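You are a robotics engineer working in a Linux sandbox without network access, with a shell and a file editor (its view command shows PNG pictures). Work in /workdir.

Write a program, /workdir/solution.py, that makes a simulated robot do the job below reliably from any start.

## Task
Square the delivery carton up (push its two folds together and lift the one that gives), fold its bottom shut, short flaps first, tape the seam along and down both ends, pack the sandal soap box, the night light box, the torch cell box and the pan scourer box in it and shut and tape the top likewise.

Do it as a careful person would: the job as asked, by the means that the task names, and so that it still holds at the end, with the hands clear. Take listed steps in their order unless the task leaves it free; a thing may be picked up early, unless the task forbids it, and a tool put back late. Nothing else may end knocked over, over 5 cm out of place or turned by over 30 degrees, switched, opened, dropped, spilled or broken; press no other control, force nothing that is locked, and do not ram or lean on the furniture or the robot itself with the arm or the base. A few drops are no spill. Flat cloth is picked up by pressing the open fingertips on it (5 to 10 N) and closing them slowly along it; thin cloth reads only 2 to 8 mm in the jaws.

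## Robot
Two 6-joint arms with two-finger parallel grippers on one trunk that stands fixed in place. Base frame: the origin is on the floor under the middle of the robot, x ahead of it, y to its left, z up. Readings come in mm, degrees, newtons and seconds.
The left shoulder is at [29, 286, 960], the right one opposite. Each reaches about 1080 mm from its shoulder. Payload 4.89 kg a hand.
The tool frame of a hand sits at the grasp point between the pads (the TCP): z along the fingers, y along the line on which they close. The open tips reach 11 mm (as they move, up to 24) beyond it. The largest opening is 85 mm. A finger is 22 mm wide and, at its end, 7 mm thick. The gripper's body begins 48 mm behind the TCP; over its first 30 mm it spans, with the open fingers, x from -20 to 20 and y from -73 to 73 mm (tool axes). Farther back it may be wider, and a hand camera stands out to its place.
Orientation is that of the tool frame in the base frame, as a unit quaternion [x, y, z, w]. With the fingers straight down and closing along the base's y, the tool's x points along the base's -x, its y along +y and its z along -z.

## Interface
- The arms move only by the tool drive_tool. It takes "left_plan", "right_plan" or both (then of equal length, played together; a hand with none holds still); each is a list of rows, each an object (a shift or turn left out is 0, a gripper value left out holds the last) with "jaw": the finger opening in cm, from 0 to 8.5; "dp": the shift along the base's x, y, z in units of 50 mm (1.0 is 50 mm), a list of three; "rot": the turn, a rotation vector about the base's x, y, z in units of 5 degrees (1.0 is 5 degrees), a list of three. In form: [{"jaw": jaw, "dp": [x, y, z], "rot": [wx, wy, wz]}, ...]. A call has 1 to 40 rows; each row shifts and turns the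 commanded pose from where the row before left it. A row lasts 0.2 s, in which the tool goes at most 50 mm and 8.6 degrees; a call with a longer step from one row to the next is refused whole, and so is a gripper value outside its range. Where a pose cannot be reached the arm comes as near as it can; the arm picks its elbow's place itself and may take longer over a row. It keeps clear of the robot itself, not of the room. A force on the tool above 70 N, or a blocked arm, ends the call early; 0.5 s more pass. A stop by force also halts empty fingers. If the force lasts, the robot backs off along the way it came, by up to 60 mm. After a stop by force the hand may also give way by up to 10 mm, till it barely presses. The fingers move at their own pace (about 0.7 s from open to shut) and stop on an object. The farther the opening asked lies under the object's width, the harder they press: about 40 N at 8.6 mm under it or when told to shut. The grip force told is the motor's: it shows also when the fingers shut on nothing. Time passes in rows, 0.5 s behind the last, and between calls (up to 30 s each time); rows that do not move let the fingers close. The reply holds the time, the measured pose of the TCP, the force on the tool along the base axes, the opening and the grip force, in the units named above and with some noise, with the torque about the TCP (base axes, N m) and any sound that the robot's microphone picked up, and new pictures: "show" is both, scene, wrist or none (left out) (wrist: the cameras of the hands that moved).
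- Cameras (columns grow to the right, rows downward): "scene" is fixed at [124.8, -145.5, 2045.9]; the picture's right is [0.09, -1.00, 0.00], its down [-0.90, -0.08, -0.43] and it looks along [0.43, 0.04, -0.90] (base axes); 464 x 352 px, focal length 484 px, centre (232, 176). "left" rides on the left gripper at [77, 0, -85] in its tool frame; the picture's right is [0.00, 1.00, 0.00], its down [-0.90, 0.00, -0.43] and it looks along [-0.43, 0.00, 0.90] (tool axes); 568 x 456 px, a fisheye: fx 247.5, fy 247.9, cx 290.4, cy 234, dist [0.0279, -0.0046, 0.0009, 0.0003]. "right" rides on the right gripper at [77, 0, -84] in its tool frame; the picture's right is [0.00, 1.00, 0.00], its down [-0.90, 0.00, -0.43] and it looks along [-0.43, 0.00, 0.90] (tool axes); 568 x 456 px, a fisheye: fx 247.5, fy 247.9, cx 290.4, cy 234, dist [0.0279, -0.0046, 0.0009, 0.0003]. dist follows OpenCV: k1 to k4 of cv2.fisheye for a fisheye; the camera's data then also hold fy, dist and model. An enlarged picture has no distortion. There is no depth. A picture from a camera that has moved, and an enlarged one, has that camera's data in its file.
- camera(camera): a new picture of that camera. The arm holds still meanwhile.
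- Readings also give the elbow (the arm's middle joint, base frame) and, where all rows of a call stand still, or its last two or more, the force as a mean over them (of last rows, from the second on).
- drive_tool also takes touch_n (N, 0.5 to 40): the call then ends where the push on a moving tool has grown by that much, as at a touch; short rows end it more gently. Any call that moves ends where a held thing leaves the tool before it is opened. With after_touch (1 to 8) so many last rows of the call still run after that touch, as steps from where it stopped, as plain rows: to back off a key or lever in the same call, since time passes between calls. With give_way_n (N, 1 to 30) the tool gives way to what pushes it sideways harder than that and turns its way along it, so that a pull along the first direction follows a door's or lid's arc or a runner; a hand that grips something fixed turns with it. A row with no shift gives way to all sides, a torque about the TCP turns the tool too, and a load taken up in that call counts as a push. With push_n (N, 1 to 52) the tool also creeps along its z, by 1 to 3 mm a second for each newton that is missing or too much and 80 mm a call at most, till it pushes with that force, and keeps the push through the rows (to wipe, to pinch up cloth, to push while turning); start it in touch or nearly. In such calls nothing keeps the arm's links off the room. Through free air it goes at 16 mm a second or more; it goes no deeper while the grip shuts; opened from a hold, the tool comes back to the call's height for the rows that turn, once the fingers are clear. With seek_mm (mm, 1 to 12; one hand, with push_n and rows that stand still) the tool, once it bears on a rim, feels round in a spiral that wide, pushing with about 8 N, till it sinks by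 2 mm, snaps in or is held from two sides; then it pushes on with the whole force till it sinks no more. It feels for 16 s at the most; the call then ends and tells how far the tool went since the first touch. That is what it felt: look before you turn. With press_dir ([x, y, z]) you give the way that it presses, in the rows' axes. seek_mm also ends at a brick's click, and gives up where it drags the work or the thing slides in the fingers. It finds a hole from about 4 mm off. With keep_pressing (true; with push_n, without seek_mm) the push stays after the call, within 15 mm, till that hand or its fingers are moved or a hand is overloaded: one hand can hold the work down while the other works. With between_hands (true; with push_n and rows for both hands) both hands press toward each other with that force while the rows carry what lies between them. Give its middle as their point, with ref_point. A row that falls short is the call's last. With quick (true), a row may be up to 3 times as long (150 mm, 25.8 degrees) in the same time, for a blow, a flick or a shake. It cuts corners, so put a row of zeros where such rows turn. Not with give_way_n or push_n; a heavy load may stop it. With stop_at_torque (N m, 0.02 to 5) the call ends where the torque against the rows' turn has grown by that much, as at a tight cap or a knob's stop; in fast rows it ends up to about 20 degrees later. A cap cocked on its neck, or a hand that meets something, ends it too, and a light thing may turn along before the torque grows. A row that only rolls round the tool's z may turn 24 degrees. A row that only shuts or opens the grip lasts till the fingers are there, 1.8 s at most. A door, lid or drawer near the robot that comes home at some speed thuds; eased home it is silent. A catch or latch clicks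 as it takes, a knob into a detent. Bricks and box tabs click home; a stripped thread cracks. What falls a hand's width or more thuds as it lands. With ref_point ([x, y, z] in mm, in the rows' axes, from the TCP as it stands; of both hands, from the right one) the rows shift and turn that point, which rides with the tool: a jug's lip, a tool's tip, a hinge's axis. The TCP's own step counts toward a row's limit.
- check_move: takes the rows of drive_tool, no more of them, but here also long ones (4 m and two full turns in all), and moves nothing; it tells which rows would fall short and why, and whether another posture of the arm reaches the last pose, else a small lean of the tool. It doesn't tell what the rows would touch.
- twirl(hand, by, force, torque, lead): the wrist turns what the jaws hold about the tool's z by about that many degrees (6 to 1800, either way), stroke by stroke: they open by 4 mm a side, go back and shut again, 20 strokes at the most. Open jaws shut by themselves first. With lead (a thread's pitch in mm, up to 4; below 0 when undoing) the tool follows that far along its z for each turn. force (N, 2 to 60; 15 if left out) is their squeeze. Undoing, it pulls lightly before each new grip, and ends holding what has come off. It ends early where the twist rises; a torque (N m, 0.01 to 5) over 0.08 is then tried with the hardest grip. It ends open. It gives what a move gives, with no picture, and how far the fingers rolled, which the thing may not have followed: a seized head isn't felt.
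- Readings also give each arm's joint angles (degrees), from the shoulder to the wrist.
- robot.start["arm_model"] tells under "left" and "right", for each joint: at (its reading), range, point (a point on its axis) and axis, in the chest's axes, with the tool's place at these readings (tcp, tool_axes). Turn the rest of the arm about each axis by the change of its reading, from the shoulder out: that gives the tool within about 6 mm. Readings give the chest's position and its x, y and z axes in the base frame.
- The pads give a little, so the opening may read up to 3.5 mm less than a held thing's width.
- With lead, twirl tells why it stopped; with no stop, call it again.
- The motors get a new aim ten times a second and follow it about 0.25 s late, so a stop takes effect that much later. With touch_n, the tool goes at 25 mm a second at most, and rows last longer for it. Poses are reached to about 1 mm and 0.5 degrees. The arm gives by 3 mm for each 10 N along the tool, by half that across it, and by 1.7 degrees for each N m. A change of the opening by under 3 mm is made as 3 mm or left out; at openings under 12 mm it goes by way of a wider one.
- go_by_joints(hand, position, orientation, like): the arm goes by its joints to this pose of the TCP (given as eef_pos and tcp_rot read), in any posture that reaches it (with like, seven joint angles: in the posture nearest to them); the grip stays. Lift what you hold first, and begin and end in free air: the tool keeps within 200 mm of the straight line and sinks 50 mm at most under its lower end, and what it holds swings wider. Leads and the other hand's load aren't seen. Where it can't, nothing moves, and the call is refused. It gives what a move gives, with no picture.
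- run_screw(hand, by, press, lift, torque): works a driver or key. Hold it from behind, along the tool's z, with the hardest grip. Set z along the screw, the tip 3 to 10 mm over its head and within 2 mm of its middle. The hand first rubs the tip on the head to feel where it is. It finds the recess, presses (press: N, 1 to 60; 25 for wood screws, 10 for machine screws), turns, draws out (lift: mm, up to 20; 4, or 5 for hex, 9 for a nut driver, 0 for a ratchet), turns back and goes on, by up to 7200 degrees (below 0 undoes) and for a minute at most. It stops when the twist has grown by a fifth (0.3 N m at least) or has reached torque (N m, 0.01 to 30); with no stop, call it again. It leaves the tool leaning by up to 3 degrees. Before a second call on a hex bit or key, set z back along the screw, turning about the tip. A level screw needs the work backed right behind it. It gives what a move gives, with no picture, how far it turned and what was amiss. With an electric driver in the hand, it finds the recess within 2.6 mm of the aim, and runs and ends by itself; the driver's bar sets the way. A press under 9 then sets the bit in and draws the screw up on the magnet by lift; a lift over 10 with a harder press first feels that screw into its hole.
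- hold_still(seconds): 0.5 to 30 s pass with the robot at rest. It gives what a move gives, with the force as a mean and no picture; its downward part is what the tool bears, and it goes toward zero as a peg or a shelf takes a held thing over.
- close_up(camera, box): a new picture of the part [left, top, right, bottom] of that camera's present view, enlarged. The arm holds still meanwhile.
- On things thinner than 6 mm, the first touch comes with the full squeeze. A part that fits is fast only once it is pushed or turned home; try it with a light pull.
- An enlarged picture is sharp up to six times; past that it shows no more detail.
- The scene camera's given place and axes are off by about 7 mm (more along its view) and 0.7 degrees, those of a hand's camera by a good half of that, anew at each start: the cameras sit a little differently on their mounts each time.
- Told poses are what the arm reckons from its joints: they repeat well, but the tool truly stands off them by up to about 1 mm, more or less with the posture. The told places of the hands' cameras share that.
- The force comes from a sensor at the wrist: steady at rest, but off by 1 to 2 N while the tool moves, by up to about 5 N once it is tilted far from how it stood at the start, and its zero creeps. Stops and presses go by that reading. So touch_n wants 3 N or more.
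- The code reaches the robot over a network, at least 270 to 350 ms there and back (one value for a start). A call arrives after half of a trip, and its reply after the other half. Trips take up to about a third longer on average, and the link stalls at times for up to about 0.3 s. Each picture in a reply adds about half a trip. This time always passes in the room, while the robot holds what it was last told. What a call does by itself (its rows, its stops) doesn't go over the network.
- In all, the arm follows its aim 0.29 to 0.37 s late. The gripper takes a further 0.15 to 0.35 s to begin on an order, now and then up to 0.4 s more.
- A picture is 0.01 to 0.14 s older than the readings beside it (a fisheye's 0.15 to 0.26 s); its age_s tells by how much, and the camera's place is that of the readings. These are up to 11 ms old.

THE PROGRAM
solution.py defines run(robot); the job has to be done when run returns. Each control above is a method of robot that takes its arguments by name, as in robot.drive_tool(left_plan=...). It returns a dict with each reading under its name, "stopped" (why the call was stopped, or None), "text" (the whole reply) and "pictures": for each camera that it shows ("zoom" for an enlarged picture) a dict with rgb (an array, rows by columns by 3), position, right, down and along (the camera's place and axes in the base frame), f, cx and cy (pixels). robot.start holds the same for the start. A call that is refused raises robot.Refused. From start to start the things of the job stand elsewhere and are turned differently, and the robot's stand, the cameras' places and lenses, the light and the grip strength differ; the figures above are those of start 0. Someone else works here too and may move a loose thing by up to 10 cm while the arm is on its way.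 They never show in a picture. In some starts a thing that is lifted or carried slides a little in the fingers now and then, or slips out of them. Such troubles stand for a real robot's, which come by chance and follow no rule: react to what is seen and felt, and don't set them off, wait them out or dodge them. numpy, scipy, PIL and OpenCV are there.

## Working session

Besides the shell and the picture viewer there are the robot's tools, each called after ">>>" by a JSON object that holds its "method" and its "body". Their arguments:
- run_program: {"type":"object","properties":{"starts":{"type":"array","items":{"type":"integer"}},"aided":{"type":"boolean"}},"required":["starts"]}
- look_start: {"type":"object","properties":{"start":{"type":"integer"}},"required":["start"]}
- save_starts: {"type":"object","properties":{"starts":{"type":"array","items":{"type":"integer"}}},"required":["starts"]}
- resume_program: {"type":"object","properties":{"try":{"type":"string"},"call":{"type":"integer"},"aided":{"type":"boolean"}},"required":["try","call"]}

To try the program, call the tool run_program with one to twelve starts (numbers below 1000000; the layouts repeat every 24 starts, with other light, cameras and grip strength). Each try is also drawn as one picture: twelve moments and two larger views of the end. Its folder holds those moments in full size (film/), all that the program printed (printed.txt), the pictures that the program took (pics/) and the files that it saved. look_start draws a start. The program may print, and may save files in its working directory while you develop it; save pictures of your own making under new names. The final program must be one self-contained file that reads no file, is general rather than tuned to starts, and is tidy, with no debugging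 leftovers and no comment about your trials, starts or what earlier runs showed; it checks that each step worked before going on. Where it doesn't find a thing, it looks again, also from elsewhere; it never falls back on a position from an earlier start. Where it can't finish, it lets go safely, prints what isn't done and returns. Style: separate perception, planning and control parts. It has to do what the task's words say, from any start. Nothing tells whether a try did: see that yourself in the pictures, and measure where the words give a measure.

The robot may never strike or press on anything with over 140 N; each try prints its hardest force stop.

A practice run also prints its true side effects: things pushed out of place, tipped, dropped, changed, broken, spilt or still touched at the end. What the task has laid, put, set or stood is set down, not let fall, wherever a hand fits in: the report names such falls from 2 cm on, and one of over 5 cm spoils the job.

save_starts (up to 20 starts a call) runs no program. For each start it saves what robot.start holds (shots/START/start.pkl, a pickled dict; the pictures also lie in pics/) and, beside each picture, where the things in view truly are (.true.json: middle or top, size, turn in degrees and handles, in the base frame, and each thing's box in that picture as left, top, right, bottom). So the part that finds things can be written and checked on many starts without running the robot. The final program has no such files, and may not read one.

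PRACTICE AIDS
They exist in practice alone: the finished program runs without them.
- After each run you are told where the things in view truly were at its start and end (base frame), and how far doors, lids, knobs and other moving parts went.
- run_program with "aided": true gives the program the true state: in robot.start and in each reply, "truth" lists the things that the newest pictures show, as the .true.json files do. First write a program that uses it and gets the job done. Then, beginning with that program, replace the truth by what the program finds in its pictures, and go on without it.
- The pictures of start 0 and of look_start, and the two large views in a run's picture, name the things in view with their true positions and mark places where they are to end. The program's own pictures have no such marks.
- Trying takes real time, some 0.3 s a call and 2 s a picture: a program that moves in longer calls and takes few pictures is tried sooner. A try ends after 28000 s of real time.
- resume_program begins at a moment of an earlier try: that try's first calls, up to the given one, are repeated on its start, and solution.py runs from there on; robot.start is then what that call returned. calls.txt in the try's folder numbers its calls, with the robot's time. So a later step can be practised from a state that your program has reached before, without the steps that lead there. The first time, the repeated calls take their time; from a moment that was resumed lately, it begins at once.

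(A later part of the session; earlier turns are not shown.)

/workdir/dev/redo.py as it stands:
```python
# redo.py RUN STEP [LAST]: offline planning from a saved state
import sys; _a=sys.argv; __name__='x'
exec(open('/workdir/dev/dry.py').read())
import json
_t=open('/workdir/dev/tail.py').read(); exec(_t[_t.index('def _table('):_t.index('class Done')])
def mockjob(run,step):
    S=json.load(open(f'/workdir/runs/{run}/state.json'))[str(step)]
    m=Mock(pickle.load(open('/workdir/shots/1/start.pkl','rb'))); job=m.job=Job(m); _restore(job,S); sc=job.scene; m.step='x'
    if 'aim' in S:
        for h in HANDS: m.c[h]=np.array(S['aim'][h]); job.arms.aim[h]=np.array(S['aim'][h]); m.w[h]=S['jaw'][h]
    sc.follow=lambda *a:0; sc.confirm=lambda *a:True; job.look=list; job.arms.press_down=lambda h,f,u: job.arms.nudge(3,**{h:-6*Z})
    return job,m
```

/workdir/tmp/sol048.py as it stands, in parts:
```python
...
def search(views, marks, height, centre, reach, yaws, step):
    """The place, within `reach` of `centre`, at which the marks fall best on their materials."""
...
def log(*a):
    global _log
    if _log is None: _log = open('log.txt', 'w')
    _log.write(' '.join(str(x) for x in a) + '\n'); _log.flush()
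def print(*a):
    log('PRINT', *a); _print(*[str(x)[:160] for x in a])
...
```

```bash
cd /workdir && grep -h 'FORCE CMP' runs/048_*/log.txt | head -20; sed -n 1,219p src/45_scene.py
```

```text
    FORCE CMP [-1.5 -0.5 -4.2] [-1.7 -0.7 -2.7]
    FORCE CMP [-1.1 -0.8 -3.9] [-0.9  0.5 -3.1]
    FORCE CMP [-1.  -0.6 -4. ] [-1.4 -0.4 -3.3]
    FORCE CMP [-2.3  2.4  1.3] [-2.4  2.8  2.3]
    FORCE CMP [-2.4  3.1  2.2] [-2.   3.3  3.3]
    FORCE CMP [ 1.1  0.8 -5.5] [ 0.7  1.8 -4.4]
    FORCE CMP [ 0.5 -0.6 -6.4] [ 0.6 -0.9 -4.8]
    FORCE CMP [-0.6 -0.9 -0.8] [-0.6 -0.7 -0.2]
    FORCE CMP [-0.4 -0.6 -1. ] [-0.4 -0.3 -0.3]
    FORCE CMP [ 0.7  1.5 -2.6] [ 0.6  2.3 -2.2]
    FORCE CMP [ 0.1  2.4 -2.2] [ 0.   2.4 -1.8]
    FORCE CMP [-3.  -0.7 -5.4] [-3.4 -0.2 -5.9]
    FORCE CMP [-3.4 -0.5 -5.7] [-3.1  0.2 -4.7]
    FORCE CMP [-3.   0.1 -5.5] [-2.5  0.4 -5.1]
    FORCE CMP [ 2.   1.  -5.2] [ 1.6  1.3 -4.6]
    FORCE CMP [ 0.8  2.2 -7.8] [ 0.8  1.2 -7. ]
    FORCE CMP [ 0.9  0.5 -8.8] [ 0.9  0.6 -8.9]
    FORCE CMP [-0.2 -0.7 -7.6] [-1.   0.1 -5.6]
    FORCE CMP [-1.5  0.8 -6.6] [-1.1  0.  -5.8]
    FORCE CMP [-0.7  0.3 -6.5] [ 0.  -0.3 -6.1]
# ======================================================================================
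# Perception: the things on the table
# ======================================================================================
GOOD_SHARE, FAIR_SHARE, POOR_SHARE = 0.75, 0.6, 0.4  # of a thing's outline that is met in the pictures
UNMOVED = 8.0  # a thing that seems to have moved less has not moved


class Thing:
    """What is believed of a thing: its place, its form (such as flap angles) and its looks."""

    def __init__(self, name, parts=(), size=50, bulk=None, period=180):
        self.name, self.size, self.bulk, self.period = name, size, bulk, period
        self.place, self.views = None, []
        self.become(parts)

    def become(self, parts, form=(), play=(), others=()):
        """`parts` pairs materials with shapes (solids, or functions of the form).

        `play` is the form's spread; `others` are forms that the thing may have taken instead.
        """
        self.parts, self.form, self.play, self.others = parts, np.array(form, float), np.array(play, float), list(others)
        self.views = []

    def looks(self, form=None):
        form = self.form if form is None else form
        return [(material, shape(*form) if callable(shape) else shape) for material, shape in self.parts]

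    def solids(self):
        return self.bulk or self.looks()[0][1]


class Box(Thing):
    """`goods` has its size as it lies: flat, or rolled onto its side."""
    rolls = (0, 90)

    def __init__(self, goods):
        super().__init__(goods.name)
        self.material = goods
        self.lie(0)

    def lie(self, roll):
        length, *section = self.material.size
        width, height = section[::-1] if roll else section
        self.roll, self.goods = roll, self.material._replace(size=(length, width, height))
        self.balls = np.array([(x * (length - section[0]) / 2, 0, height / 2, 0.62 * section[0]) for x in (-1, 0, 1)])
        self.become([(self.material, goods_shape(self.goods))])


class Gun(Thing):
    rolls = tuple(GUN_AXES)

    def __init__(self):
        super().__init__("tape gun", size=200, period=360)
        self.lie(0)

    def lie(self, roll):
        pose = GUN_AXES[roll] @ turn(roll * X) @ np.linalg.inv(GUN_AXES[0])
        self.roll, self.bulk = roll, [apply(pose, solid) for solid in GUN_BULK]
        self.balls = np.column_stack([apply(pose, GUN_BALLS[:, :3]), GUN_BALLS[:, 3]])
        self.become([(material, [apply(pose, solid) for solid in solids]) for material, solids in (ROLLED_GUN_LOOKS if roll else GUN_LOOKS)])


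class Scene:
    """The table and the things on it."""

    def __init__(self):
        self.height = None
        self.carton = Thing("carton", [("card", tube_shape(FLAT))], 200)
        self.gun = Gun()
        self.tray = Thing("tray", [("tray", TRAY)], 200)
        self.leaflet = Thing("leaflet", bulk=LEAFLET)
        self.table = Thing("table", bulk=WALL_AND_SHELF)
        self.boxes = [Box(goods) for goods in GOODS]

    def things(self):
        things = (self.carton, self.gun, self.tray, self.leaflet, self.table, *self.boxes)
        return [thing for thing in things if thing.place is not None]

    def pose(self, thing):
        return planar(thing.place, self.height)

    def way_to(self, thing, place):
        """A place as a pose in a thing's frame."""
        return np.linalg.inv(self.pose(thing)) @ planar(place, self.height)

    def room_on_table(self, points):
        pose = self.pose(self.table)
        return (TABLE_HALF - abs((points - pose[:3, 3]) @ pose[:3, :2])).min(-1)

    def _fit(self, thing, views, place, form, calibrate=False):
        parts = [(material, placed(shape, self.height)) for material, shape in thing.parts]
        return fit(views, parts, np.r_[place, form], np.r_[25, 25, 12, thing.play], calibrate=calibrate)

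    def _search(self, thing, views, form, centre, reach, yaws, calibrate=False):
        """The best fit that begins from a search; each quarter of the yaws gets its own."""
        step = 12 if thing.parts[0][0] in ("card", "tray") else 8
        marks, results = silhouette(thing.looks(form), step), []
        for sector in np.array_split(yaws, max(1, len(yaws) // 7)):
            place, score = search(views, marks, self.height, centre, reach, sector, step)
            results.append((score, search(views, marks, self.height, place[:2], step, place[2] + np.arange(-9, 10, 3), step / 3)))
        results.sort(key=lambda entry: -entry[1][1])
        fits = [self._fit(thing, views, place, form, calibrate) for _, (place, _) in results[:1 if calibrate else 3]]
        return max(fits, key=lambda result: result.share)

    def _locate(self, thing, views):
        """The best fit near where a thing was, and how far its rim would have moved."""
        result = self._fit(thing, views, thing.place, thing.form)
        for form in [thing.form] + thing.others:
            if result.share < GOOD_SHARE:
                elsewhere = self._search(thing, views, form, thing.place[:2], 132, thing.place[2] + np.arange(-48, 49, 12))
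                result = elsewhere if elsewhere.share > result.share + 0.08 else result
        change = result.values[:3] - thing.place
        return result, np.linalg.norm(change[:2]) + thing.size / 130 * abs(change[2])

    def _adopt(self, thing, result, views):
        if result.share >= POOR_SHARE:
            thing.place, thing.form, thing.views = result.values[:3], result.values[3:], views
        return result.share >= POOR_SHARE

    def discover(self, thing, views, calibrate=False):
        """Look for a thing anywhere on the table, or a box anywhere about the tray."""
        chart = plan_view(views, thing.parts[0][0], self.height + 15) * (self.room_on_table(MAP) > -20)
        if thing in self.boxes and self.tray.place is not None:
            chart *= ramp(np.linalg.norm(MAP[..., :2] - self.tray.place[:2], axis=-1), 350, 140) * (self.room_on_table(MAP) > 15)
        yaws = np.arange(0, thing.period, 12) + (0 if thing.place is None else thing.place[2] - thing.period / 2)
        return self._adopt(thing, self._search(thing, views, thing.form, densest(chart, thing.size), 40 + thing.size / 2, yaws, calibrate), [])

    def spot_gun(self, views):
        """Note roughly where the gun has tumbled to."""
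        self.gun.place[:2] = densest(plan_view(views, "red", self.height + 30) * (self.room_on_table(MAP) > -20), 100)

    def rediscover(self, thing, views):
        """Look all round the spot where a thing has fallen; it may have rolled over."""
        former, results = thing.roll, {}
        for roll in thing.rolls:
            thing.lie(roll)
            results[roll] = self._search(thing, views, thing.form, thing.place[:2], 240, np.arange(0, thing.period, 12))
        roll = max(results, key=lambda roll: results[roll].share + 0.1 * (roll == 0))
        found = results[roll].share > FAIR_SHARE - 0.1 * (thing is self.gun)
        thing.lie(roll if found else former)
        return found and self._adopt(thing, results[roll], views)

    def over_carton(self, thing):
        return (abs(self.way_to(self.carton, thing.place)[:2, 3]) < [HALF_LENGTH, HALF_WIDTH + 15]).all()

    def follow(self, thing, views):
        """Find a thing near where it was. Returns how far it has moved, or None if it is not seen."""
        result, shifted = self._locate(thing, views)
        return shifted if self._adopt(thing, result, views) else None

    def confirm(self, thing, views):
        """How far close views show a thing off where it was seen last, or None if they leave that in doubt."""
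        result, shifted = self._locate(thing, views)
        if shifted > UNMOVED:
            in_full_view = thing in self.boxes and result.share >= GOOD_SHARE
            return shifted if in_full_view and self._adopt(thing, result, views) else None
        if result.share < POOR_SHARE:
            return None
        views = thing.views[:4] + views
        return shifted if self._adopt(thing, self._fit(thing, views, thing.place, thing.form), views) else None

    def glance(self, things, views):
        """Take note of those things that the views plainly show elsewhere. Returns whether there are any."""
        gone = [thing for thing in things if self._fit(thing, views, thing.place, thing.form).share < POOR_SHARE]
        found = [(thing, *self._locate(thing, views)) for thing in gone]
        return any([self._adopt(thing, result, []) for thing, result, shifted in found
                    if shifted > 2 * UNMOVED and result.share > FAIR_SHARE and result.spread[:2].max() < 1.5])

    def survey(self, views):
        """Find the table and all things, and learn the cameras' errors from the flat carton. Returns what is missing."""
        learn_table_hue(views)
        self.height = table_height_by_sight(views)
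        self.table.place = table_place(views, self.height)
        if not self.discover(self.carton, views, calibrate=True):
            return [self.carton]
        self._find_slots(views)
        result = fit(views, [("card", lambda values: placed(tube_shape(FLAT), values[3])(values[:3]))],
                     np.r_[self.carton.place, self.height], [25, 25, 12, 15], calibrate=True)
        self.carton.place, self.height = result.values[:3], result.values[3]
        self.table.place = table_place(views, self.height)
        missing = [thing for thing in (self.tray, self.gun, *self.boxes) if not self.discover(thing, views)]
        place, score = search(views, leaflet_marks, self.height, self.table.place[:2], 400, np.arange(-170, -9, 10), 16)
        if score < 0.4:
            return missing + [self.leaflet]
        self.leaflet.place, _ = search(views, leaflet_marks, self.height, place[:2], 20, place[2] + np.arange(-8, 9, 2), 4)
        return missing

    def correct_height(self, height, views):
        """Fit the survey anew to the table's height as it was felt."""
        self.height = height
        for thing in (self.carton, self.tray, self.gun, *self.boxes):
            self._adopt(thing, self._fit(thing, views, thing.place, thing.form, calibrate=thing is self.carton), [])

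    def _find_slots(self, views):
        """The flat carton's outline is the same when turned round; the slots between its upper flaps are not."""
        def darkness(place):
            slot, beside = (apply(planar(place, self.height), grid(xs, (-105, -90, -75, 75, 90, 105), [10]))
                            for xs in ((37, 40, 43), (26, 54)))
            return sum(lookup(view.light, view.project(beside)).mean() - lookup(view.light, view.project(slot)).mean()
                       for view in views)

        place = self.carton.place
        best = max((place, place + 180 * Z + 2 * FLAT_MIDDLE * heading(place[2])), key=darkness)
        self.carton.place = np.array([*best[:2], wrap(best[2])])


def gun_in_hand(views, tool, grip):
    """The tool's pose in the frame of the gun that it holds, or None. `grip` is how it was seen last."""
    def regrip(values):
        return grip @ shift(values[:3]) @ turn(values[3:])

    parts = [("red", lambda values: [apply(tool @ np.linalg.inv(regrip(values)), solid) for solid in GUN_RED])]
    for slide, pivot in itertools.product((0, 15, -15), (0, -12, 12)):
        result = fit(views, parts, np.array([slide, 0, 0, 0, pivot, 0]), [6, 1, 6, 0.7, 4, 0.7], reaches=(14, 12, 8, 5, 3, 3))
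        if result.share > POOR_SHARE:
            return regrip(result.values)
    return None
```

```bash
cd /workdir && cat > dev/slips.py <<'EOF'
import glob,re,sys
for r in sorted(glob.glob('/workdir/runs/0[3-9]*')):
    try: L=open(r+'/log.txt').read().split('\n')
    except: continue
    g=None
    for i,l in enumerate(L):
        if re.search(r'(grip_gun|pick_box|hand_over):\d+ r3',l): g=l
        if 'PRINT' in l and 'slipped out' in l and 'INJECTED' not in L[i-1]:
            p=[x for x in L[:i] if re.match(r'\s+\d+ t\d+',x)][-1]
            hand='R' if 'right hand' in l or 'tape' in l else 'L'
            m=re.search(hand+r'\[([^\]]*)\]',p); m0=re.search(hand+r'\[([^\]]*)\]',g or '')
            re_=[x for x in L[i:i+40] if 'rediscover' in x]
            print(r[-11:], l[16:36], p.split()[2], 'dt',int(p.split()[1][1:])-int(g.split()[1][1:]) if g else '', m0 and m0[1], '->', m and m[1], re.findall(r'row \d+',p), re_[-1].split('TRUE')[-1] if re_ else '')
EOF
python3 dev/slips.py; grep -n 'GUN_WEIGHT' src/*.py | head -3
```

```text
038_start27 pack the sandal soap pack:1957 dt  None -> 384.8 127.5 861.7 ['row 7'] 
039_start29 tape the bottom: wha pick_gun:1876 dt 2  614.2 -517.2  772.3 ->  614.2 -517.3  837.6 ['row 5'] 
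042_start43 tape the bottom: wha travel:1622 dt 148 1060.2 -426.4  772.9 ->  919.3 -154.5 1065.  ['row 12'] 
046_start24 tape the bottom: wha travel:1678 dt 100  946.9 -581.   773.5 ->  388.    16.6 1071.5 [] 
046_start24 pack the sandal soap travel:1678 dt 10 696.9 140.5 776.8 ->  633.1    3.  1001.7 []  [730.   3. 766. 168.]
046_start26 tape the bottom: wha pick_gun:2030 dt 7  606.  -375.9  772.7 ->  606.3 -375.8  786.1 [] 
046_start26 pack the torch cell  pick_box:2239 dt 7 463.5 355.4 775.8 -> 463.4 355.7 822.4 []  [463. 350. 758. -92.]
046_start27 tape the bottom: wha lay_tape:2206 dt 129  423.7 -563.8  772.3 ->  245.6   -8.5 1080.4 [] 
046_start32 tape the bottom: wha lay_tape:2184 dt 49  705.3 -542.7  773.3 ->  703.  -247.2 1064.6 []  [ 983. -470.  772.  129.]
046_start33 tape the bottom: wha lay_tape:2184 dt 48 1008.8 -486.3  771.8 ->  737.3 -312.9 1064.1 []  [ 973. -584.  772.  124.]
046_start35 tape the bottom: wha lay_tape:2205 dt 135  861.9 -547.2  772.1 ->  558.2  -44.8 1041.7 [] 
046_start36 tape the bottom: wha lay_tape:2205 dt 126  839.4 -609.9  772.8 ->  547.7   47.2 1040.4 [] 
046_start36 pack the sandal soap travel:1678 dt 16 948.5 143.9 777.4 ->  693.4  122.  1132.7 []  [587. 139. 756.   4.]
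046_start40 tape the bottom: wha lay_tape:2184 dt 52 1030.1 -511.7  772.4 ->  868.8 -375.3 1062.3 []  [1203. -547.  772.  152.]
046_start43 tape the bottom: wha travel:1678 dt 30 1060.5 -425.6  772.3 ->  870.4 -341.1 1194.2 []  [1046. -475.  761.  177.]
046_start43 pack the torch cell  travel:1678 dt 14 553.4 114.6 775.5 ->  759.7 -200.   978.9 []  [ 757. -201.  761. -130.]
046_start44 tape the bottom: wha travel:1678 dt 81  420.2 -658.   771.8 ->  514.2 -343.5 1130.4 [] 
046_start44 pack the pan scourer pick_box:2239 dt 7 456.1 218.  782.3 -> 456.  218.2 792.5 [] 
046_start46 tape the bottom: wha travel:1678 dt 28  897.1 -540.6  771.9 ->  795.   -80.9 1221.8 []  [ 963. -277.  769.   87.]
046_start46 pack the sandal soap travel:1678 dt 12 859.1 185.4 776.6 -> 681.2 -39.1 975.8 []  [679. -43. 763.  11.]
047_start50 pack the pan scourer pick_box:2273 dt 2 540.7 345.  782.7 -> 540.9 345.1 882.  ['row 8']  [542. 351. 763. -98.]
047_start51 tape the top: what t travel:1704 dt 5  430.3 -562.1  772.7 ->  431.  -558.8 1041.  ['row 6']  [ 463. -708.  761.  125.]
047_start59 tape the top: what t travel:1704 dt 7  864.5 -542.8  773.  ->  856.2 -431.8 1047.1 ['row 13']  [1059. -614.  758.  114.]
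047_start63 pack the pan scourer travel:1704 dt 6 636.8 181.6 782.8 -> 627.7  -8.1 958.2 ['row 12']  [ 636.   35.  759. -103.]
047_start63 tape the top: what t travel:1704 dt 148  433.1 -598.3  772.6 ->  452.3 -611.   943.8 ['row 40']  [ 565. -701.  769.  111.]
048_start26 tape the bottom: wha pick_gun:2083 dt 7  605.6 -376.   772.5 ->  605.5 -375.9  786.2 [] 
048_start26 pack the torch cell  pick_box:2299 dt 8 462.7 355.2 776.  -> 462.5 355.3 822.8 []  [462. 350. 758. -88.]
048_start27 tape the bottom: wha lay_tape:2266 dt 127  420.9 -564.6  772.1 ->  223.4  -44.9 1086.  []  [ 293. -327.  769.   94.]
048_start29 tape the bottom: wha pick_gun:2083 dt 7  613.1 -517.9  773.6 ->  612.9 -518.   814.2 []  [ 568. -538.  769.   14.]
048_start29 pack the pan scourer pick_box:2299 dt 5 854.3  99.6 817.3 -> 854.3  99.6 817.3 []  [ 778.  -32.  759. -131.]
048_start29 pack the pan scourer travel:1721 dt 5 853.8  99.3 783.6 -> 766.3 -15.7 981.5 ['row 10']  [ 778.  -32.  759. -131.]
048_start32 tape the bottom: wha travel:1721 dt 34  704.9 -542.8  772.4 ->  710.8 -255.  1134.6 []  [1053. -522.  761.  173.]
048_start33 tape the bottom: wha lay_tape:2243 dt 50 1009.  -486.7  771.8 ->  719.3 -315.5 1063.2 []  [ 937. -596.  772.  123.]
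048_start35 tape the bottom: wha lay_tape:2265 dt 137  862.4 -546.8  772.1 ->  558.8  -24.4 1040.3 [] 
048_start37 tape the bottom: wha pick_gun:2083 dt 8  389.7 -617.9  772.9 ->  389.4 -618.1  882.  []  [ 336. -668.  758.   38.]
048_start37 pack the sandal soap pick_box:2299 dt 2 506.6 199.3 777.  -> 506.5 199.1 824.8 ['row 5']  [502. 200. 760. 172.]
048_start37 pack the night light pick_box:2299 dt 5 498.3 120.9 814.9 -> 498.3 120.9 814.9 []  [495. 122. 762. 166.]
048_start40 tape the bottom: wha travel:1721 dt 79 1016.9 -479.4  771.9 ->  770.3 -273.6 1126.8 [] 
048_start40 pack the sandal soap travel:1721 dt 12 735.8  -1.4 775.9 ->  729.2 -182.9  975.2 []  [ 726. -189.  763.   31.]
048_start43 tape the bottom: wha travel:1721 dt 31 1060.2 -425.8  772.6 ->  865.8 -344.6 1207.8 []  [1058. -518.  761.  172.]
048_start46 tape the bottom: wha travel:1721 dt 27  897.4 -541.2  772.6 ->  841.2 -129.9 1257.1 []  [ 879. -187.  769.   61.]
048_start51 tape the bottom: wha travel:1721 dt 9  420.1 -568.2  773.3 ->  436.5 -570.  1136.1 ['row 22']  [ 654. -643.  769.  169.]
048_start51 tape the bottom: wha travel:1721 dt 13  421.  -568.9  773.1 ->  437.4 -589.4  974.1 []  [ 353. -831.  757.  123.]
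048_start51 pack the night light travel:1721 dt 12 387.6 203.3 781.9 -> 497.9 -92.5 984.5 []  [ 490. -123.  767.    0.]
048_start59 tape the bottom: wha lay_tape:2243 dt 45  861.3 -546.1  772.7 ->  846.3 -283.4 1071.1 []  [1099. -528.  772.  138.]
src/30_shapes.py:22:GUN_HEIGHT, GUN_WEIGHT = 29.0, 4.5
src/70_job.py:561:            unloaded_at_end = self.read_force_at_last_lean() - GUN_WEIGHT * Z
```

```bash
cd /workdir && cat src/55_planner.py; sed -n 195,255p src/50_manoeuvres.py; grep -n -A22 'GUN_HEIGHT *=' src/30_shapes.py | cut -d- -f2- | cut -c1-200
```

```text
# ======================================================================================
# Planning: clearances, the choice of manoeuvres and places, and routes through free air
# ======================================================================================
AMPLE, SCANT = 25.0, 8.0
DETOURS = np.array([(0, 0, 70), (0, 0, 160), (-130, 0, 50)])
Roadmap = namedtuple("Roadmap", "ends moves lengths remaining")
REST = {"left": pose_of([430, 330, 1180], -X, -Z), "right": pose_of([430, -560, 1180], -X, -Z)}


class Obstacles:
    """Convex solids as their faces' planes."""

    def __init__(self, solids):
        faces = [np.unique(ConvexHull(solid).equations.round(3), axis=0) for solid in solids]
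        most = max(map(len, faces), default=1)
        no_face = np.array([[0, 0, 0, -999]] * most)
        padded = [np.vstack([f, no_face[len(f):]]) for f in faces + [-no_face[:1]]]
        self.planes = np.array(padded, np.float32)

    def _beyond(self, centres):
        beyond = centres.astype(np.float32) @ self.planes[..., :3].reshape(-1, 3).T + self.planes[..., 3].ravel()
        return beyond.reshape(*centres.shape[:-1], *self.planes.shape[:2])

    def gaps(self, centres, radii=0.0):
        """The gaps of balls [..., n, 3] to the solids; on the safe side by their edges."""
        return self._beyond(centres).max(-1).min(-1) - radii

    def true_gaps(self, centres, radii):
        """The same without that reserve, where all solids are blocks."""
        return np.linalg.norm(np.maximum(self._beyond(centres), 0), axis=-1).min(-1) - radii

    def gap(self, centres, radii=0.0):
        return self.gaps(centres, radii).min(-1)


class Space:
    """The room as it is believed to be. `handled` may be touched by the hands; `absent` is not there."""

    def __init__(self, scene, handled=None, reserved=(), absent=()):
        def solids(things):
            return [apply(scene.pose(thing), solid) for thing in things for solid in thing.solids()]

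        def rooted(solid):
            return np.vstack([solid, solid[solid[:, 2] < scene.height + 1] - 2 * ROOT * Z])

        present = [thing for thing in scene.things() if thing not in absent]
        self.scene, self.idle = scene, {hand: arm_body(hand, REST[hand], 85) for hand in HANDS}
        self.handled = Obstacles(solids([thing for thing in present if thing is handled]))
        self.others = Obstacles(map(rooted, solids([thing for thing in present if thing is not handled]) + list(reserved)))

    def gaps(self, body, touching=False):
        """The gaps of an arm's balls to the things and the table, which the fingers may be `touching`."""
        radii = body.radii + np.pad(LINK_BULGES, (0, len(body.radii) - len(LINK_BULGES)))
        gaps = body.centres[..., 2] - radii - self.scene.height
        if touching:
            gaps[..., FINGERS.start:] = np.inf
        gaps[..., ARM] = np.minimum(gaps[..., ARM], self.handled.true_gaps(body.centres[..., ARM, :], radii[ARM]))
        return np.minimum(gaps, self.others.gaps(body.centres, radii))

    def margin(self, body, touching=False, snug=0):
        gaps = self.gaps(body, touching)
        gaps[..., FINGERS] += snug
        return np.minimum(body.room, gaps.min(-1))

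    def margins(self, manoeuvre, frames):
        """How much room a manoeuvre leaves when it is done in each of the frames [n, 4, 4]."""
        keys = {hand: [] for hand in manoeuvre.jaws}
        for phase, share in itertools.product(manoeuvre.phases.values(), (0, 0.35, 0.7, 1)):
            if share == 1 or max(map(len, phase.values())) > 3:
                for hand, poses in keys.items():
                    poses.append(phase[hand][round(share * (len(phase[hand]) - 1))] if hand in phase else poses[-1])
        bodies = [arm_body(hand, frames[:, None] @ np.array(poses), manoeuvre.jaws[hand], manoeuvre.loads.get(hand))
                  for hand, poses in keys.items()]
        margins = [self.margin(body, True, manoeuvre.snug).min(-1) for body in bodies]
        margins += [180 - abs(np.diff(body.joints, axis=-2)).max((-1, -2), initial=0) for body in bodies]
        idle = [self.idle[hand] for hand in HANDS if hand not in keys]
        margins.append(arms_gap(*bodies, *idle, manoeuvre.slack).min(-1))
        if manoeuvre.swept is not None:
            margins.append(self.others.gap(apply(frames, manoeuvre.swept)) + 10)
        for hand, poses in manoeuvre.phases.get("carry", {}).items():
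            way, half_size = manoeuvre.borne
            margins.append(links_gap(hand, frames[:, None] @ poses, frames[:, None] @ way, half_size).min(-1))
        return np.minimum.reduce(margins)

    def best(self, options, frame, now=None, whim=0):
        """The roomiest option, carried into the base frame, and its margin. Of equals, the one nearest to `now`.

        Options that leave up to `whim` less room get a chance too.
        """
        def effort(option):
            hover = option.phases["hover"]
            return sum(abs(inverse_kinematics(hand, frame @ hover[hand][0])[0] - inverse_kinematics(hand, now[hand])[0]).max()
                       for hand in hover) if now else 0

        margins = [self.margins(option, frame[None])[0] for option in options]
        merits = [min(margin, AMPLE) + min(margin, SCANT) - option.cost - 0.03 * effort(option) - k * min(0.15, 5 / len(options))
                  for k, (margin, option) in enumerate(zip(margins, options))]
        k = np.argmax(merits + np.random.default_rng(whim).uniform(0, whim, len(options)))
        phases = {name: {hand: frame @ poses for hand, poses in phase.items()} for name, phase in options[k].phases.items()}
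        return options[k]._replace(phases=phases), margins[k]

    def paired(self, steps, frame):
        """Two-handed options, made of the roomiest of each hand's."""
        tops = [sorted(options, key=lambda option: -min(self.margins(option, frame[None])[0], AMPLE))[:2] for options in steps]
        return [joined(*pair) for pair in itertools.product(*tops)]

    def room_for(self, steps, frame):
        return min((max(self.margins(option, frame[None])[0] for option in options) for options in steps), default=math.inf)

    def ranked_places(self, places, solids, steps, gap):
        """Of `places`, listed by preference, those where a shape stands free and all steps can be done, best first.

        A step is a list of options. Yields places with their margins.
        """
        outline_points = np.vstack([np.vstack(solids)] + [(solid + np.roll(solid, k, 0)) / 2 for solid in solids for k in (1, 2, 4)])
        frames = planar(places, self.scene.height)
        footing = AMPLE + np.minimum(self.scene.room_on_table(apply(frames, np.vstack(solids))).min(-1) - 5, 0) / 2.5
        places, frames, footing = (values[footing > 0] for values in (places, frames, footing))
        later = []
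        for first in range(0, len(places), 150):
            chunk = slice(first, first + 150)
            margins = np.minimum(self.others.gap(apply(frames[chunk], outline_points)) - gap + AMPLE / 2, footing[chunk])
            for options in steps:
                reached = np.full(len(margins), -999.0)
                for option in options:
                    wanting = (margins > 0) & (reached < margins)
                    if wanting.any():
                        reached[wanting] = np.maximum(reached[wanting], self.margins(option, frames[chunk][wanting]))
                margins = np.minimum(margins, reached)
            yield from ((place, margin) for place, margin in zip(places[chunk], margins) if margin >= AMPLE)
            later += [(place, margin) for place, margin in zip(places[chunk], margins) if 0 < margin < AMPLE]
        yield from sorted(later, key=lambda entry: -entry[1])

    def route(self, starts, goals, jaws, loads, still):
        """Both hands' poses along a way, by the joints, from `starts` to `goals` that keeps clear of everything.

        The hands named in `still` make no detours.
        """
        random = np.random.default_rng(0)
        for scattered, gap in ((0, 15), (5, 15), (12, 15), (12, 9), (12, 4)):
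            detours = np.vstack([DETOURS, random.normal([-50, 0, 60], 110, (scattered, 3))])
            way = common_way(*(self._roadmap(hand, starts[hand], goals[hand], jaws[hand], loads.get(hand),
                                             None if hand in still else detours, gap) for hand in HANDS), gap)
            if way:
                return way
        raise Failed("there is no clear way for the arms")

    def _roadmap(self, hand, start, goal, jaw, load, detours, gap):
        """An arm's clear moves between stations; the first two stations are its start and its goal."""
        ends = arm_body(hand, np.array([start, goal]), jaw, load)
        stations = ends.joints
        if detours is not None:
            others = arm_body(hand, np.vstack([REST[hand][None], shift(detours) @ start, shift(detours) @ goal]), jaw, load)
            stations = np.vstack([stations, others.joints[self.margin(others) > 0]])
        first, second = np.triu_indices(len(stations))
        t = np.linspace(0, 1, 25)[:, None]
        poses = forward_kinematics(hand, (1 - t) * stations[first, None] + t * stations[second, None])[0]
        body = arm_body(hand, poses, jaw, load)
        wanted = wanted_gaps(gap, body.centres, ends.centres, self.margin(ends))
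        clear = ((self.gaps(body) >= wanted).all(-1) & (body.room >= wanted.max(-1))).all(-1)
        travels = np.linalg.norm(np.diff(body.centres, axis=1), axis=-1).max(-1).sum(-1)
        moves, lengths = {}, np.full((len(stations),) * 2, np.inf)
        for k in np.flatnonzero(clear):
            for key, order in (((first[k], second[k]), 1), ((second[k], first[k]), -1)):
                moves[key], lengths[key] = (poses[k, ::order], body._replace(centres=body.centres[k, ::order])), travels[k]
        remaining = lengths[:, 1]
        for _ in stations:
            remaining = (lengths + remaining).min(-1)
        return Roadmap(ends, moves, lengths, remaining)


def wanted_gaps(gap, centres, end_centres, end_gaps):
    """The gaps that balls [..., n, 3] should keep along a way. Near its two ends they may be as small as the least there."""
    away = np.linalg.norm(centres[..., None, :, :] - end_centres, axis=-1)
    return np.minimum(gap, (end_gaps[:, None] - 4 + 0.08 * away).min(-2))


def common_way(left, right, gap):
    """The shortest way through both arms' roadmaps on which they keep clear of each other, or None."""
    end_centres, end_gaps = np.hstack([left.ends.centres, right.ends.centres]), arms_gap(left.ends, right.ends)
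    queue, reached = [(0, 0, ((0, 0), (0, 0)))], set()
    for _ in range(6000):
        if not queue:
            break
        _, cost, way = heapq.heappop(queue)
        (i, j), (k, m) = way[-2:]
        if (k, m) in reached:
            continue
        a, b = left.moves[i, k][1], right.moves[j, m][1]
        if (arms_gap(a, b) < wanted_gaps(gap, np.hstack([a.centres, b.centres]), end_centres, end_gaps).max(-1)).any():
            continue
        if (k, m) == (1, 1):
            return {hand: np.vstack([roadmap.moves[key][0] for key in zip(stations[1:], stations[2:])])
                    for hand, roadmap, stations in zip(HANDS, (left, right), zip(*way))}
        reached.add((k, m))
        costs = cost + 40 + left.lengths[k][:, None] + right.lengths[m]
        totals = costs + left.remaining[:, None] + right.remaining
        for station in map(tuple, np.argwhere(np.isfinite(totals)).tolist()):
            if station not in reached:
                heapq.heappush(queue, (totals[station], costs[station], way + (station,)))
    return None


def overhead_way(starts, goals):
    """The direct way by the joints, for hands that are high above everything."""
    t = np.linspace(0, 1, 49)[:, None]
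    return {hand: forward_kinematics(hand, (1 - t) * inverse_kinematics(hand, starts[hand])[0]
                                     + t * inverse_kinematics(hand, goals[hand])[0])[0] for hand in HANDS}


def places_near(place, reach, step, yaws, pivot=0.0):
    """Places about `place`, the nearest first. `pivot` is the shape's middle along its x."""
    steps = np.arange(-reach, reach + 1, step)
    offsets = grid(steps, steps, np.asarray(yaws) - place[2])
    offsets = offsets[np.argsort(np.linalg.norm(offsets * [1, 1, 2], axis=1), kind="stable")]
    return place + offsets + pivot * (heading(place[2]) - heading(place[2] + offsets[:, 2]))


                       "fold": both(push, flap, np.linspace(40, 95, 12)),
                       "leave": both(lambda s: np.vstack([push(s, flap, np.linspace(88, 30, 7)),
                                                          moved(push(s, flap, 30), [45 * s, 15 * s * flap, 80])]))},
                      dict(left=0, right=0), slack=45) for flap in (1, -1)]


def splaying_options(rim):
    """The long flaps are bent outward from within, to let the packing hand's camera pass."""
    def push(side, flap, angles):
        angles = column(angles)
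        point, normal = on_flap(flap * side * HALF_WIDTH * Y + rim * Z, -flap * side * Y, angles, 58)
        stand_off = 9 * cosd(angles) - 5 * sind(angles)
        return fingertip(point - stand_off * normal - 10 * side * X, leaning(28, -side * X), side * X, 0)

    return [Manoeuvre({"hover": both(lambda s: moved(push(s, flap, 0), [45 * s, -15 * s * flap, 95])),
                       "ready": both(lambda s: moved(push(s, flap, 0), [15 * s, -15 * s * flap, 35], [0, -12 * s * flap, 0])),
                       "bend": both(push, flap, np.arange(0, -46, -5)),
                       "leave": both(lambda s: np.vstack([push(s, flap, [-30, -15, 0]), moved(push(s, flap, 0), [45 * s, 0, 95])]))},
                      dict(left=0, right=0), slack=45) for flap in (1, -1)]


# ---- the tape gun ----
START_LEAN, END_LEAN = 4.0, 52.0
TAIL = 45.0  # how far the tape runs down an end wall: not quite to its middle, where the other seam's tape ends
BLADE_LEAN, CUT_TIPS = 42.0, (0, 4, 8, 12, 16)  # the blade meets the far wall at this lean; the gun is tipped on by these angles
Leg = namedtuple("Leg", "points normals leans forces")


def gun_grip(tilt, along=44):
    """The tool's pose in the gun's frame when it holds the handle, `tilt` off the handle's line."""
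    return pose_of([along, 0, GUN_HEIGHT + 3], X * sind(tilt) + Z * cosd(tilt), X * cosd(tilt) - Z * sind(tilt))


TAPING_GRIP = gun_grip(45)
FETCHING_GRIPS = [gun_grip(tilt, 32) for tilt in (45, 52, 65, 80, 100)]  # clear of the plate, however the gun lies


def load_of(balls, grip):
    """Balls of a thing's frame in the frame of the tool that holds it at `grip`."""
    return np.column_stack([apply(np.linalg.inv(grip), balls[:, :3]), balls[:, 3]])


def gun_handling_options(grips):
    return [Manoeuvre({"hover": dict(right=moved([grip], [-25, 0, 85])), "reach": dict(right=moved([grip], 40 * Z, 0 * Z)),
                       "lift": dict(right=moved([grip], 110 * Z))}, dict(right=50)) for grip in grips]


def gun_spinning_options(grip, roll, new_grips):
    """In the base frame: the left hand takes the hanging gun by its handle's end, undoes its `roll` and gives it back."""
    end, back = pose_of([-36, 0, GUN_HEIGHT], -Z, X)[None], shift(-75 * Z)
    spun = end @ turn(-roll * Z)
    options = []
    points, spins = grid((420, 540), (0, 130), (1080, 1160)), (-roll, 360 - roll)
    for point, lean, azimuth, spin, new_grip in itertools.product(points, (0, 20), (-120, -150), spins, new_grips):
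        frame = pose_of(point, leaning(lean, -Y), heading(azimuth) + Z * sind(lean))
        phases = {"hover": dict(left=end @ back, right=grip[None]), "reach": dict(left=end),
                  "stand back": dict(right=np.array([grip, new_grip]) @ back),
                  "spin": dict(left=end @ np.array([turn(angle * Z) for angle in np.linspace(0, spin, 5)])),
                  "take": dict(right=new_grip[None]), "leave": dict(left=spun @ back)}
        options.append(Manoeuvre({name: {hand: frame @ poses for hand, poses in phase.items()} for name, phase in phases.items()},
                                 dict(left=50, right=50), swept=apply(frame, grid((80, 160, 250), (-90, 0, 90), (-60, 30, 120)))))
```

```bash
cd /workdir && sed -n 18,46p src/30_shapes.py | cut -c1-220; awk '/INJECTED/,0' runs/048_start33/log.txt | grep -v ' cam ' | cut -c1-150 | grep -E 'grip_gun|PRINT' | head -8; echo; awk '/INJECTED/,0' runs/048_start35/log.txt | grep -v ' cam ' | cut -c1-170 | grep -E 'PRINT|note_fall|locate|place for|==|in hand' | head -24; echo;  awk '/INJECTED/,0' runs/048_start46/log.txt | grep -v ' cam ' | cut -c1-170 | grep -E 'PRINT|note_fall|place for|==|in hand' | head -20
```

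```text
GOODS = (TORCH_CELLS, SOAP, NIGHT_LIGHT, SCOURER)
TRAY_FLOOR = 4.0

# The gun's frame lies under its handle, with x toward the nose and z up as it lies on its side.
GUN_HEIGHT, GUN_WEIGHT = 29.0, 4.5
GUN_ROLLER = np.array([234.0, -35.0, 27.5])
ROLLER_RADIUS = 12.0


def cuboid(xs, ys, zs):
    return grid(xs, ys, zs)


def disc(x, y, radius, zs):
    rim = heading(np.arange(0, 360, 18)) * radius + [x, y, 0]
    return np.vstack([rim + z * Z for z in zs])


def panel(start, end, across):
    """A piece of card between two points, reaching `across` (a vector) to both sides."""
    face = unit(np.cross(np.subtract(end, start), across)) * CARD / 2
    return np.array([np.add(p, a * across + b * face) for p in (start, end) for a in (-1, 1) for b in (-1, 1)])


def tube_shape(angle):
    """The carton with all flaps straight, lying on a long wall, its short walls at `angle`."""
    opened = min(1.0, sind(angle) * 2)
    half, lift = 110 + 2 * opened, Z * 2 * (1 - opened)
    rise = (150 + 3 * opened) * (X * cosd(angle) + Z * sind(angle)) + 2 * lift
PRINT Could not tape the bottom: what the right hand held has slipped out
  115 t368 grip_gun:2071 r9 R[ 918.7 -571.2  778.1] F[-0.6 -0.7 10. ] w50/0 
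  116 t371 grip_gun:2073 r3 R[ 919.  -570.7  777.1] F[1.  0.1 8.5] w34/30 
  117 t373 grip_gun:2075 r3 R[ 919.  -570.6  777.1] F[ 0.6 -0.8 -0.2] w50/0 
PRINT Could not tape the bottom: the fingers missed the tape gun's handle
  124 t391 grip_gun:2071 r8 R[ 918.7 -570.8  778.1] F[ 1.9 -1.1 10.6] w50/1 
  125 t394 grip_gun:2073 r3 R[ 919.1 -570.5  777.3] F[0.  1.2 9.7] w34/29 
  126 t396 grip_gun:2075 r3 R[ 919.1 -570.6  777.4] F[ 0.4 -1.3  0.5] w50/0 

PRINT Could not tape the bottom: what the right hand held has slipped out
  149 t508 note_fall:1706 r0 L[ 784.9 -129.8  943.4] F[ 2.4 -2.4 23. ] w20/1 R[ 558.8  -24.4 1040.4] F[-3.3  2.4  3.3] w26/30 
    in hand gun (array([-17.5,   0.3,  -6.4]), array([-0. ,  6.5, -0. ]))
== 5 tape the bottom (call 159, t 546)
    locate tape gun [ 833.2 -565.3   32.3] share 0.55 moved 9.4 spread [0.7 0.6 0.3] TRUE [ 833. -566.  769.   32.]
    locate tape gun [ 832.4 -565.5   32.3] share 0.82 moved 8.6 spread [0.7 0.5 0.3] TRUE [ 833. -566.  769.   32.]
    locate tray [759.2 140.6 119.3] share 0.00 moved 0.0 spread [25. 25. 12.] TRUE [758. 139. 747. 119.]
    locate torch cell box [720.2 123.9 123.3] share 0.00 moved 0.0 spread [25. 25. 12.] TRUE [722. 123. 758. 121.]
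    locate sandal soap box [893.   99.   81.3] share 0.84 moved 122.9 spread [1.9 9.4 2.7] TRUE [858. 200. 760. 122.]
    locate night light box [794.9 155.6 117.4] share 0.00 moved 0.0 spread [25. 25. 12.] TRUE [794. 154. 762. 117.]
    locate pan scourer box [658.4  78.7 116.2] share 0.00 moved 0.0 spread [25. 25. 12.] TRUE [658.  78. 763. 116.]
    locate tape gun [ 834.9 -566.2   33. ] share 0.60 moved 3.7 spread [0.6 0.5 0.3] TRUE [ 833. -566.  769.   32.]
    locate tray [759.2 140.6 119.3] share 0.00 moved 0.0 spread [25. 25. 12.] TRUE [758. 139. 747. 119.]
    locate torch cell box [720.2 123.9 123.3] share 0.00 moved 0.0 spread [25. 25. 12.] TRUE [722. 123. 758. 121.]
    locate sandal soap box [841.4  74.5  82.2] share 0.62 moved 142.5 spread [1.4 7.3 2.3] TRUE [858. 200. 760. 122.]
    locate night light box [794.9 155.6 117.4] share 0.00 moved 0.0 spread [25. 25. 12.] TRUE [794. 154. 762. 117.]
    locate pan scourer box [658.4  78.7 116.2] share 0.00 moved 0.0 spread [25. 25. 12.] TRUE [658.  78. 763. 116.]
    in hand gun (array([ 1.5, -0.1, -1.7]), array([ 0. , -1.7, -0. ]))
    locate carton [ 753.6 -184.   -36.9   90.    90.    85.4   90.1] share 0.83 moved 30.7 spread [0.4 0.4 0.3 4.  4.  1.7 7.8] TRUE [ 707. -246.  866.  -37.]
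    locate carton [ 754.1 -184.2  -37.    90.    90.    90.7   90. ] share 0.90 moved 31.1 spread [0.4 0.4 0.2 4.  4.  7.8 8. ] TRUE [ 707. -246.  866.  -37.]
    locate torch cell box [718.2 123.9 122.2] share 0.35 moved 2.3 spread [4.9 7.6 9.9] TRUE [722. 123. 758. 121.]
    locate pan scourer box [658.4  78.7 116.2] share 0.00 moved 0.0 spread [25. 25. 12.] TRUE [658.  78. 763. 116.]
    locate carton [ 753.5 -183.9  -37.    90.    90.    90.7   90.8] share 0.87 moved 0.7 spread [0.4 0.4 0.3 4.  4.  8.  7.8] TRUE [ 707. -246.  866.  -37.]
    locate pan scourer box [657.1  79.9 116.4] share 0.35 moved 1.9 spread [0.9 1.1 2. ] TRUE [658.  78. 763. 116.]

PRINT Could not tape the bottom: what the right hand held has slipped out
  111 t370 note_fall:1706 r0 L[ 430.5  330.5 1180.1] F[ 0.  -0.4  0.1] w85/0 R[ 841.2 -129.9 1257.1] F[ 0.   1.2 -2.3] w0/30 
== 5 tape the bottom (call 123, t 391)
    place for carton [702.2 -83.4 -80. ]
PRINT Could not tape the bottom: there is no room to work on the carton
  131 t420 note_fall:1706 r0 L[ 596.3   38.1 1032.5] F[ 2.3 -0.2 -1.6] w85/0 R[ 587.  -150.9 1076.7] F[ 0.4  0.9 -2. ] w85/0 
== 5 tape the bottom (call 134, t 429)
    in hand gun (array([ 0.7, -0.1, -3.3]), array([ 0.1, -1.3, -0.1]))
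    in hand gun (array([ 1.1, -0.3, -2.5]), array([ 0.1, -1.9, -0.2]))
    in hand gun (array([ 0.7,  0.1, -1.7]), array([ 0. , -0.4, -0.1]))
    in hand gun (array([ 0.3, -0. , -1.1]), array([ 0. , -1.5, -0.1]))
== 6 lay the carton on its side (call 206, t 658)
PRINT Could not lay the carton on its side: there is no place to work on the carton
  207 t691 note_fall:1706 r0 L[ 491.7  -34.3 1129.6] F[2.  0.  0.2] w85/0 R[ 760.4 -183.8 1107.1] F[-1.5 -1.  -0.8] w85/0 
== 6 lay the carton on its side (call 209, t 696)
PRINT Could not lay the carton on its side: there is no place to work on the carton
  210 t728 note_fall:1706 r0 L[ 491.1  -34.2 1189.3] F[ 2.3 -0.5  0.2] w85/0 R[ 760.7 -183.8 1166.8] F[-1.  -1.4 -1.4] w85/0 
== 6 lay the carton on its side (call 210, t 728)
PRINT Could not lay the carton on its side: there is no place to work on the carton
  211 t760 note_fall:1706 r0 L[ 491.1  -34.2 1189.3] F[ 2.2 -0.5  0.4] w85/0 R[ 760.7 -183.8 1166.8] F[-1.  -1.1 -1.4] w85/0 
```

```bash
cd /workdir && cat dev/dbg.py; cat dev/rv.py; sed -n 1,60p dev/dry.py; ls runs/048_start33/pics | tail -8
```

```text
import sys; ARGS=sys.argv; sys.argv=['x']; __name__='x'
exec(open('/workdir/dev/plan.py').read())
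s=open('/workdir/dev/dry.py').read(); exec(s[s.index('\n'):])
# run views: V=rviews(run); V[call] -> View (call numbers as in log.txt)
import sys; __name__='x'
exec(open('/workdir/dev/redo.py').read())
exec(open('/workdir/dev/plan.py').read().split('\n',2)[2])
import os
def rviews(run):
    S=json.load(open(f'/workdir/runs/{run}/state.json')); S=S[max(S,key=int)]
    cams={k:Camera() for k in S['cams']}
    for k,(m,h) in S['cams'].items(): cams[k].mount,cams[k].table_hue=np.array(m),np.array(h)
    calls=[int(l.split()[0]) for l in open(f'/workdir/runs/{run}/log.txt') if re.match(r'  \d+ cam ',l)]
    files=[f for f in sorted(glob.glob(f'/workdir/runs/{run}/pics/*.png')) if not os.path.basename(f).startswith('000')]
    files=files[len(files)-len(calls):]
    class L(dict):
        def __missing__(s,c): f=files[calls.index(c)]; s[c]=View(pic(f),cams[f[:-4].split('_')[-1]]); return s[c]
    v=L(); v.calls=calls; return v
def logcalls(run,pat):
    "camera calls that precede log lines matching pat"
    out=[];cur=[];prev=False
    for l in open(f'/workdir/runs/{run}/log.txt'):
        if re.match(r'  \d+ cam ',l): cur=(cur if prev else [])+[int(l.split()[0])]; prev=True
        else:
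            prev=False
            if re.search(pat,l): out.append((cur,l))
    return out
def nums(s): return np.array([float(x) for x in re.findall(r'-?\d+\.?\d*',s)])
def gray(a): return cv2.resize(cv2.cvtColor((a*255).astype(np.uint8),cv2.COLOR_GRAY2BGR),None,fx=2,fy=2)
def toolof(v): return v.told@np.linalg.inv(pose_of([77,0,-84.5],Y,[-0.43,0,0.9]))
exec(open('/workdir/dev/lib.py').read())
class Mock:
    class Refused(Exception): pass
    def __init__(s,st):
        s.start=st; s.t=0; s.n=0; s.w={h:85. for h in HANDS}; s.job=None; s.worst={}
        s.c={h:Arms(s).measured(h) for h in HANDS}
    def reply(s,stop=None):
        d={'stopped':stop,'text':'','time_s':s.t,'pictures':{}}
        for h in HANDS:
            d[h+'_eef_pos']=s.c[h][:3,3]; d[h+'_tcp_rot']=Rotation.from_matrix(s.c[h][:3,:3]).as_quat(); d[h+'_ft_force']=[0,0,0]; d[h+'_width']=max(s.w[h],22 if s.w[h]==0 else 0); d[h+'_finger_force']=20
        # clamp force
        gap=np.linalg.norm(s.c['left'][:3,3]-s.c['right'][:3,3])
        if s.w['left']==70 and gap<260: u=unit(s.c['right'][:3,3]-s.c['left'][:3,3]); d['right_ft_force']=17*u; d['left_ft_force']=-17*u
        return d
    def note(s,k,v):
        if v<s.worst.get(k,(1e9,))[0]: s.worst[k]=(round(float(v)),s.step)
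    def drive_tool(s,left_plan=None,right_plan=None,touch_n=None,**kw):
        pl={h:v for h,v in(('left',left_plan),('right',right_plan)) if v}; s.n+=1; P={h:[] for h in HANDS}; stop=None
        assert len(set(map(len,pl.values())))==1 and max(map(len,pl.values()))<=40
        for i in range(len(next(iter(pl.values())))):
            for h,v in pl.items():
                r=v[i]; assert np.linalg.norm(r['dp'])<=1.001 and np.linalg.norm(r['rot'])<=1.72,r
                p=s.c[h][:3,3]+np.array(r['dp'])*50; s.c[h]=turn(np.array(r['rot'])*5)@s.c[h]; s.c[h][:3,3]=p; s.w[h]=r['jaw']*10
            for h in HANDS: P[h].append(s.c[h])
            s.t+=.2
            if touch_n and s.step.startswith('find') and min(s.c[h][2,3] for h in HANDS)<758.5: stop='changed by'; break
        s.t+=.9
        B={h:arm_body(h,np.array(P[h]),s.w[h]) for h in HANDS}
        s.note('room',min(b.room.min() for b in B.values()))
        s.note('links',arms_gap(B['left'],B['right'],99).min())
        sc=s.job.scene
        if sc.table.place is not None:
            for th in (sc.leaflet,sc.tray,sc.table):
                O=Obstacles([apply(sc.pose(th),x) for x in th.solids()])
                if not s.step.startswith('pack') or th is not sc.tray: s.note(th.name,min(O.gap(b.centres,b.radii).min() for b in B.values()))
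        return s.reply(stop)
    def hold_still(s,seconds): s.t+=seconds; return s.reply()
def dry(i,verbose=False):
    table,places=pickle.load(open(f'/workdir/tmp/layout{i}.pkl','rb'))
    m=Mock(pickle.load(open(f'/workdir/shots/{i}/start.pkl','rb'))); job=m.job=Job(m); sc=job.scene; m.pics=0
    def survey(v):
        sc.height=740; sc.table.place=_table(table)
        for x,p in zip([sc.carton,sc.gun,sc.tray,sc.leaflet]+sc.boxes,places): x.place=np.array(p,float)
        return []
    def look(c): m.pics+=len(c); return list(c)
    sc.survey=survey; sc.correct_height=lambda *a:None; sc.follow=lambda *a:0; sc.confirm=lambda *a:True; job.look=look
    job.arms.press_down=lambda h,f,u: job.arms.nudge(3,**{h:-2*Z})+0
    log=[]; choose=job.choose
    def ch(thing,options):
        plan,mg=job.space(thing).best(options,sc.pose(thing),job.arms.aim)
        if mg<5 and f'{m.step[:9]}:{list(plan.phases)[2 if len(plan.phases)>2 else 1]}={mg:.0f}' not in log: log.append(f'{m.step[:9]}:{list(plan.phases)[2 if len(plan.phases)>2 else 1]}={mg:.0f}')
        return choose(thing,options)
    job.choose=ch; t0=time.time(); pl=[]
    carry=job.carry
    def cr(turns,*a):
        carry(turns,*a); pl.append(m.step[:4]+('~' if turns==0 else '')+str(sc.carton.place.round().astype(int).tolist()).replace(' ',''))
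    job.carry=cr
    for name,step in job.steps():
        m.step=name; t1=time.time(); before=None if sc.carton.place is None else (sc.carton.place.copy(),sc.gun.place.copy())
        try: step()
161_right.json
161_right.png
171_right.json
171_right.png
173_right.json
173_right.png
176_right.json
176_right.png
```

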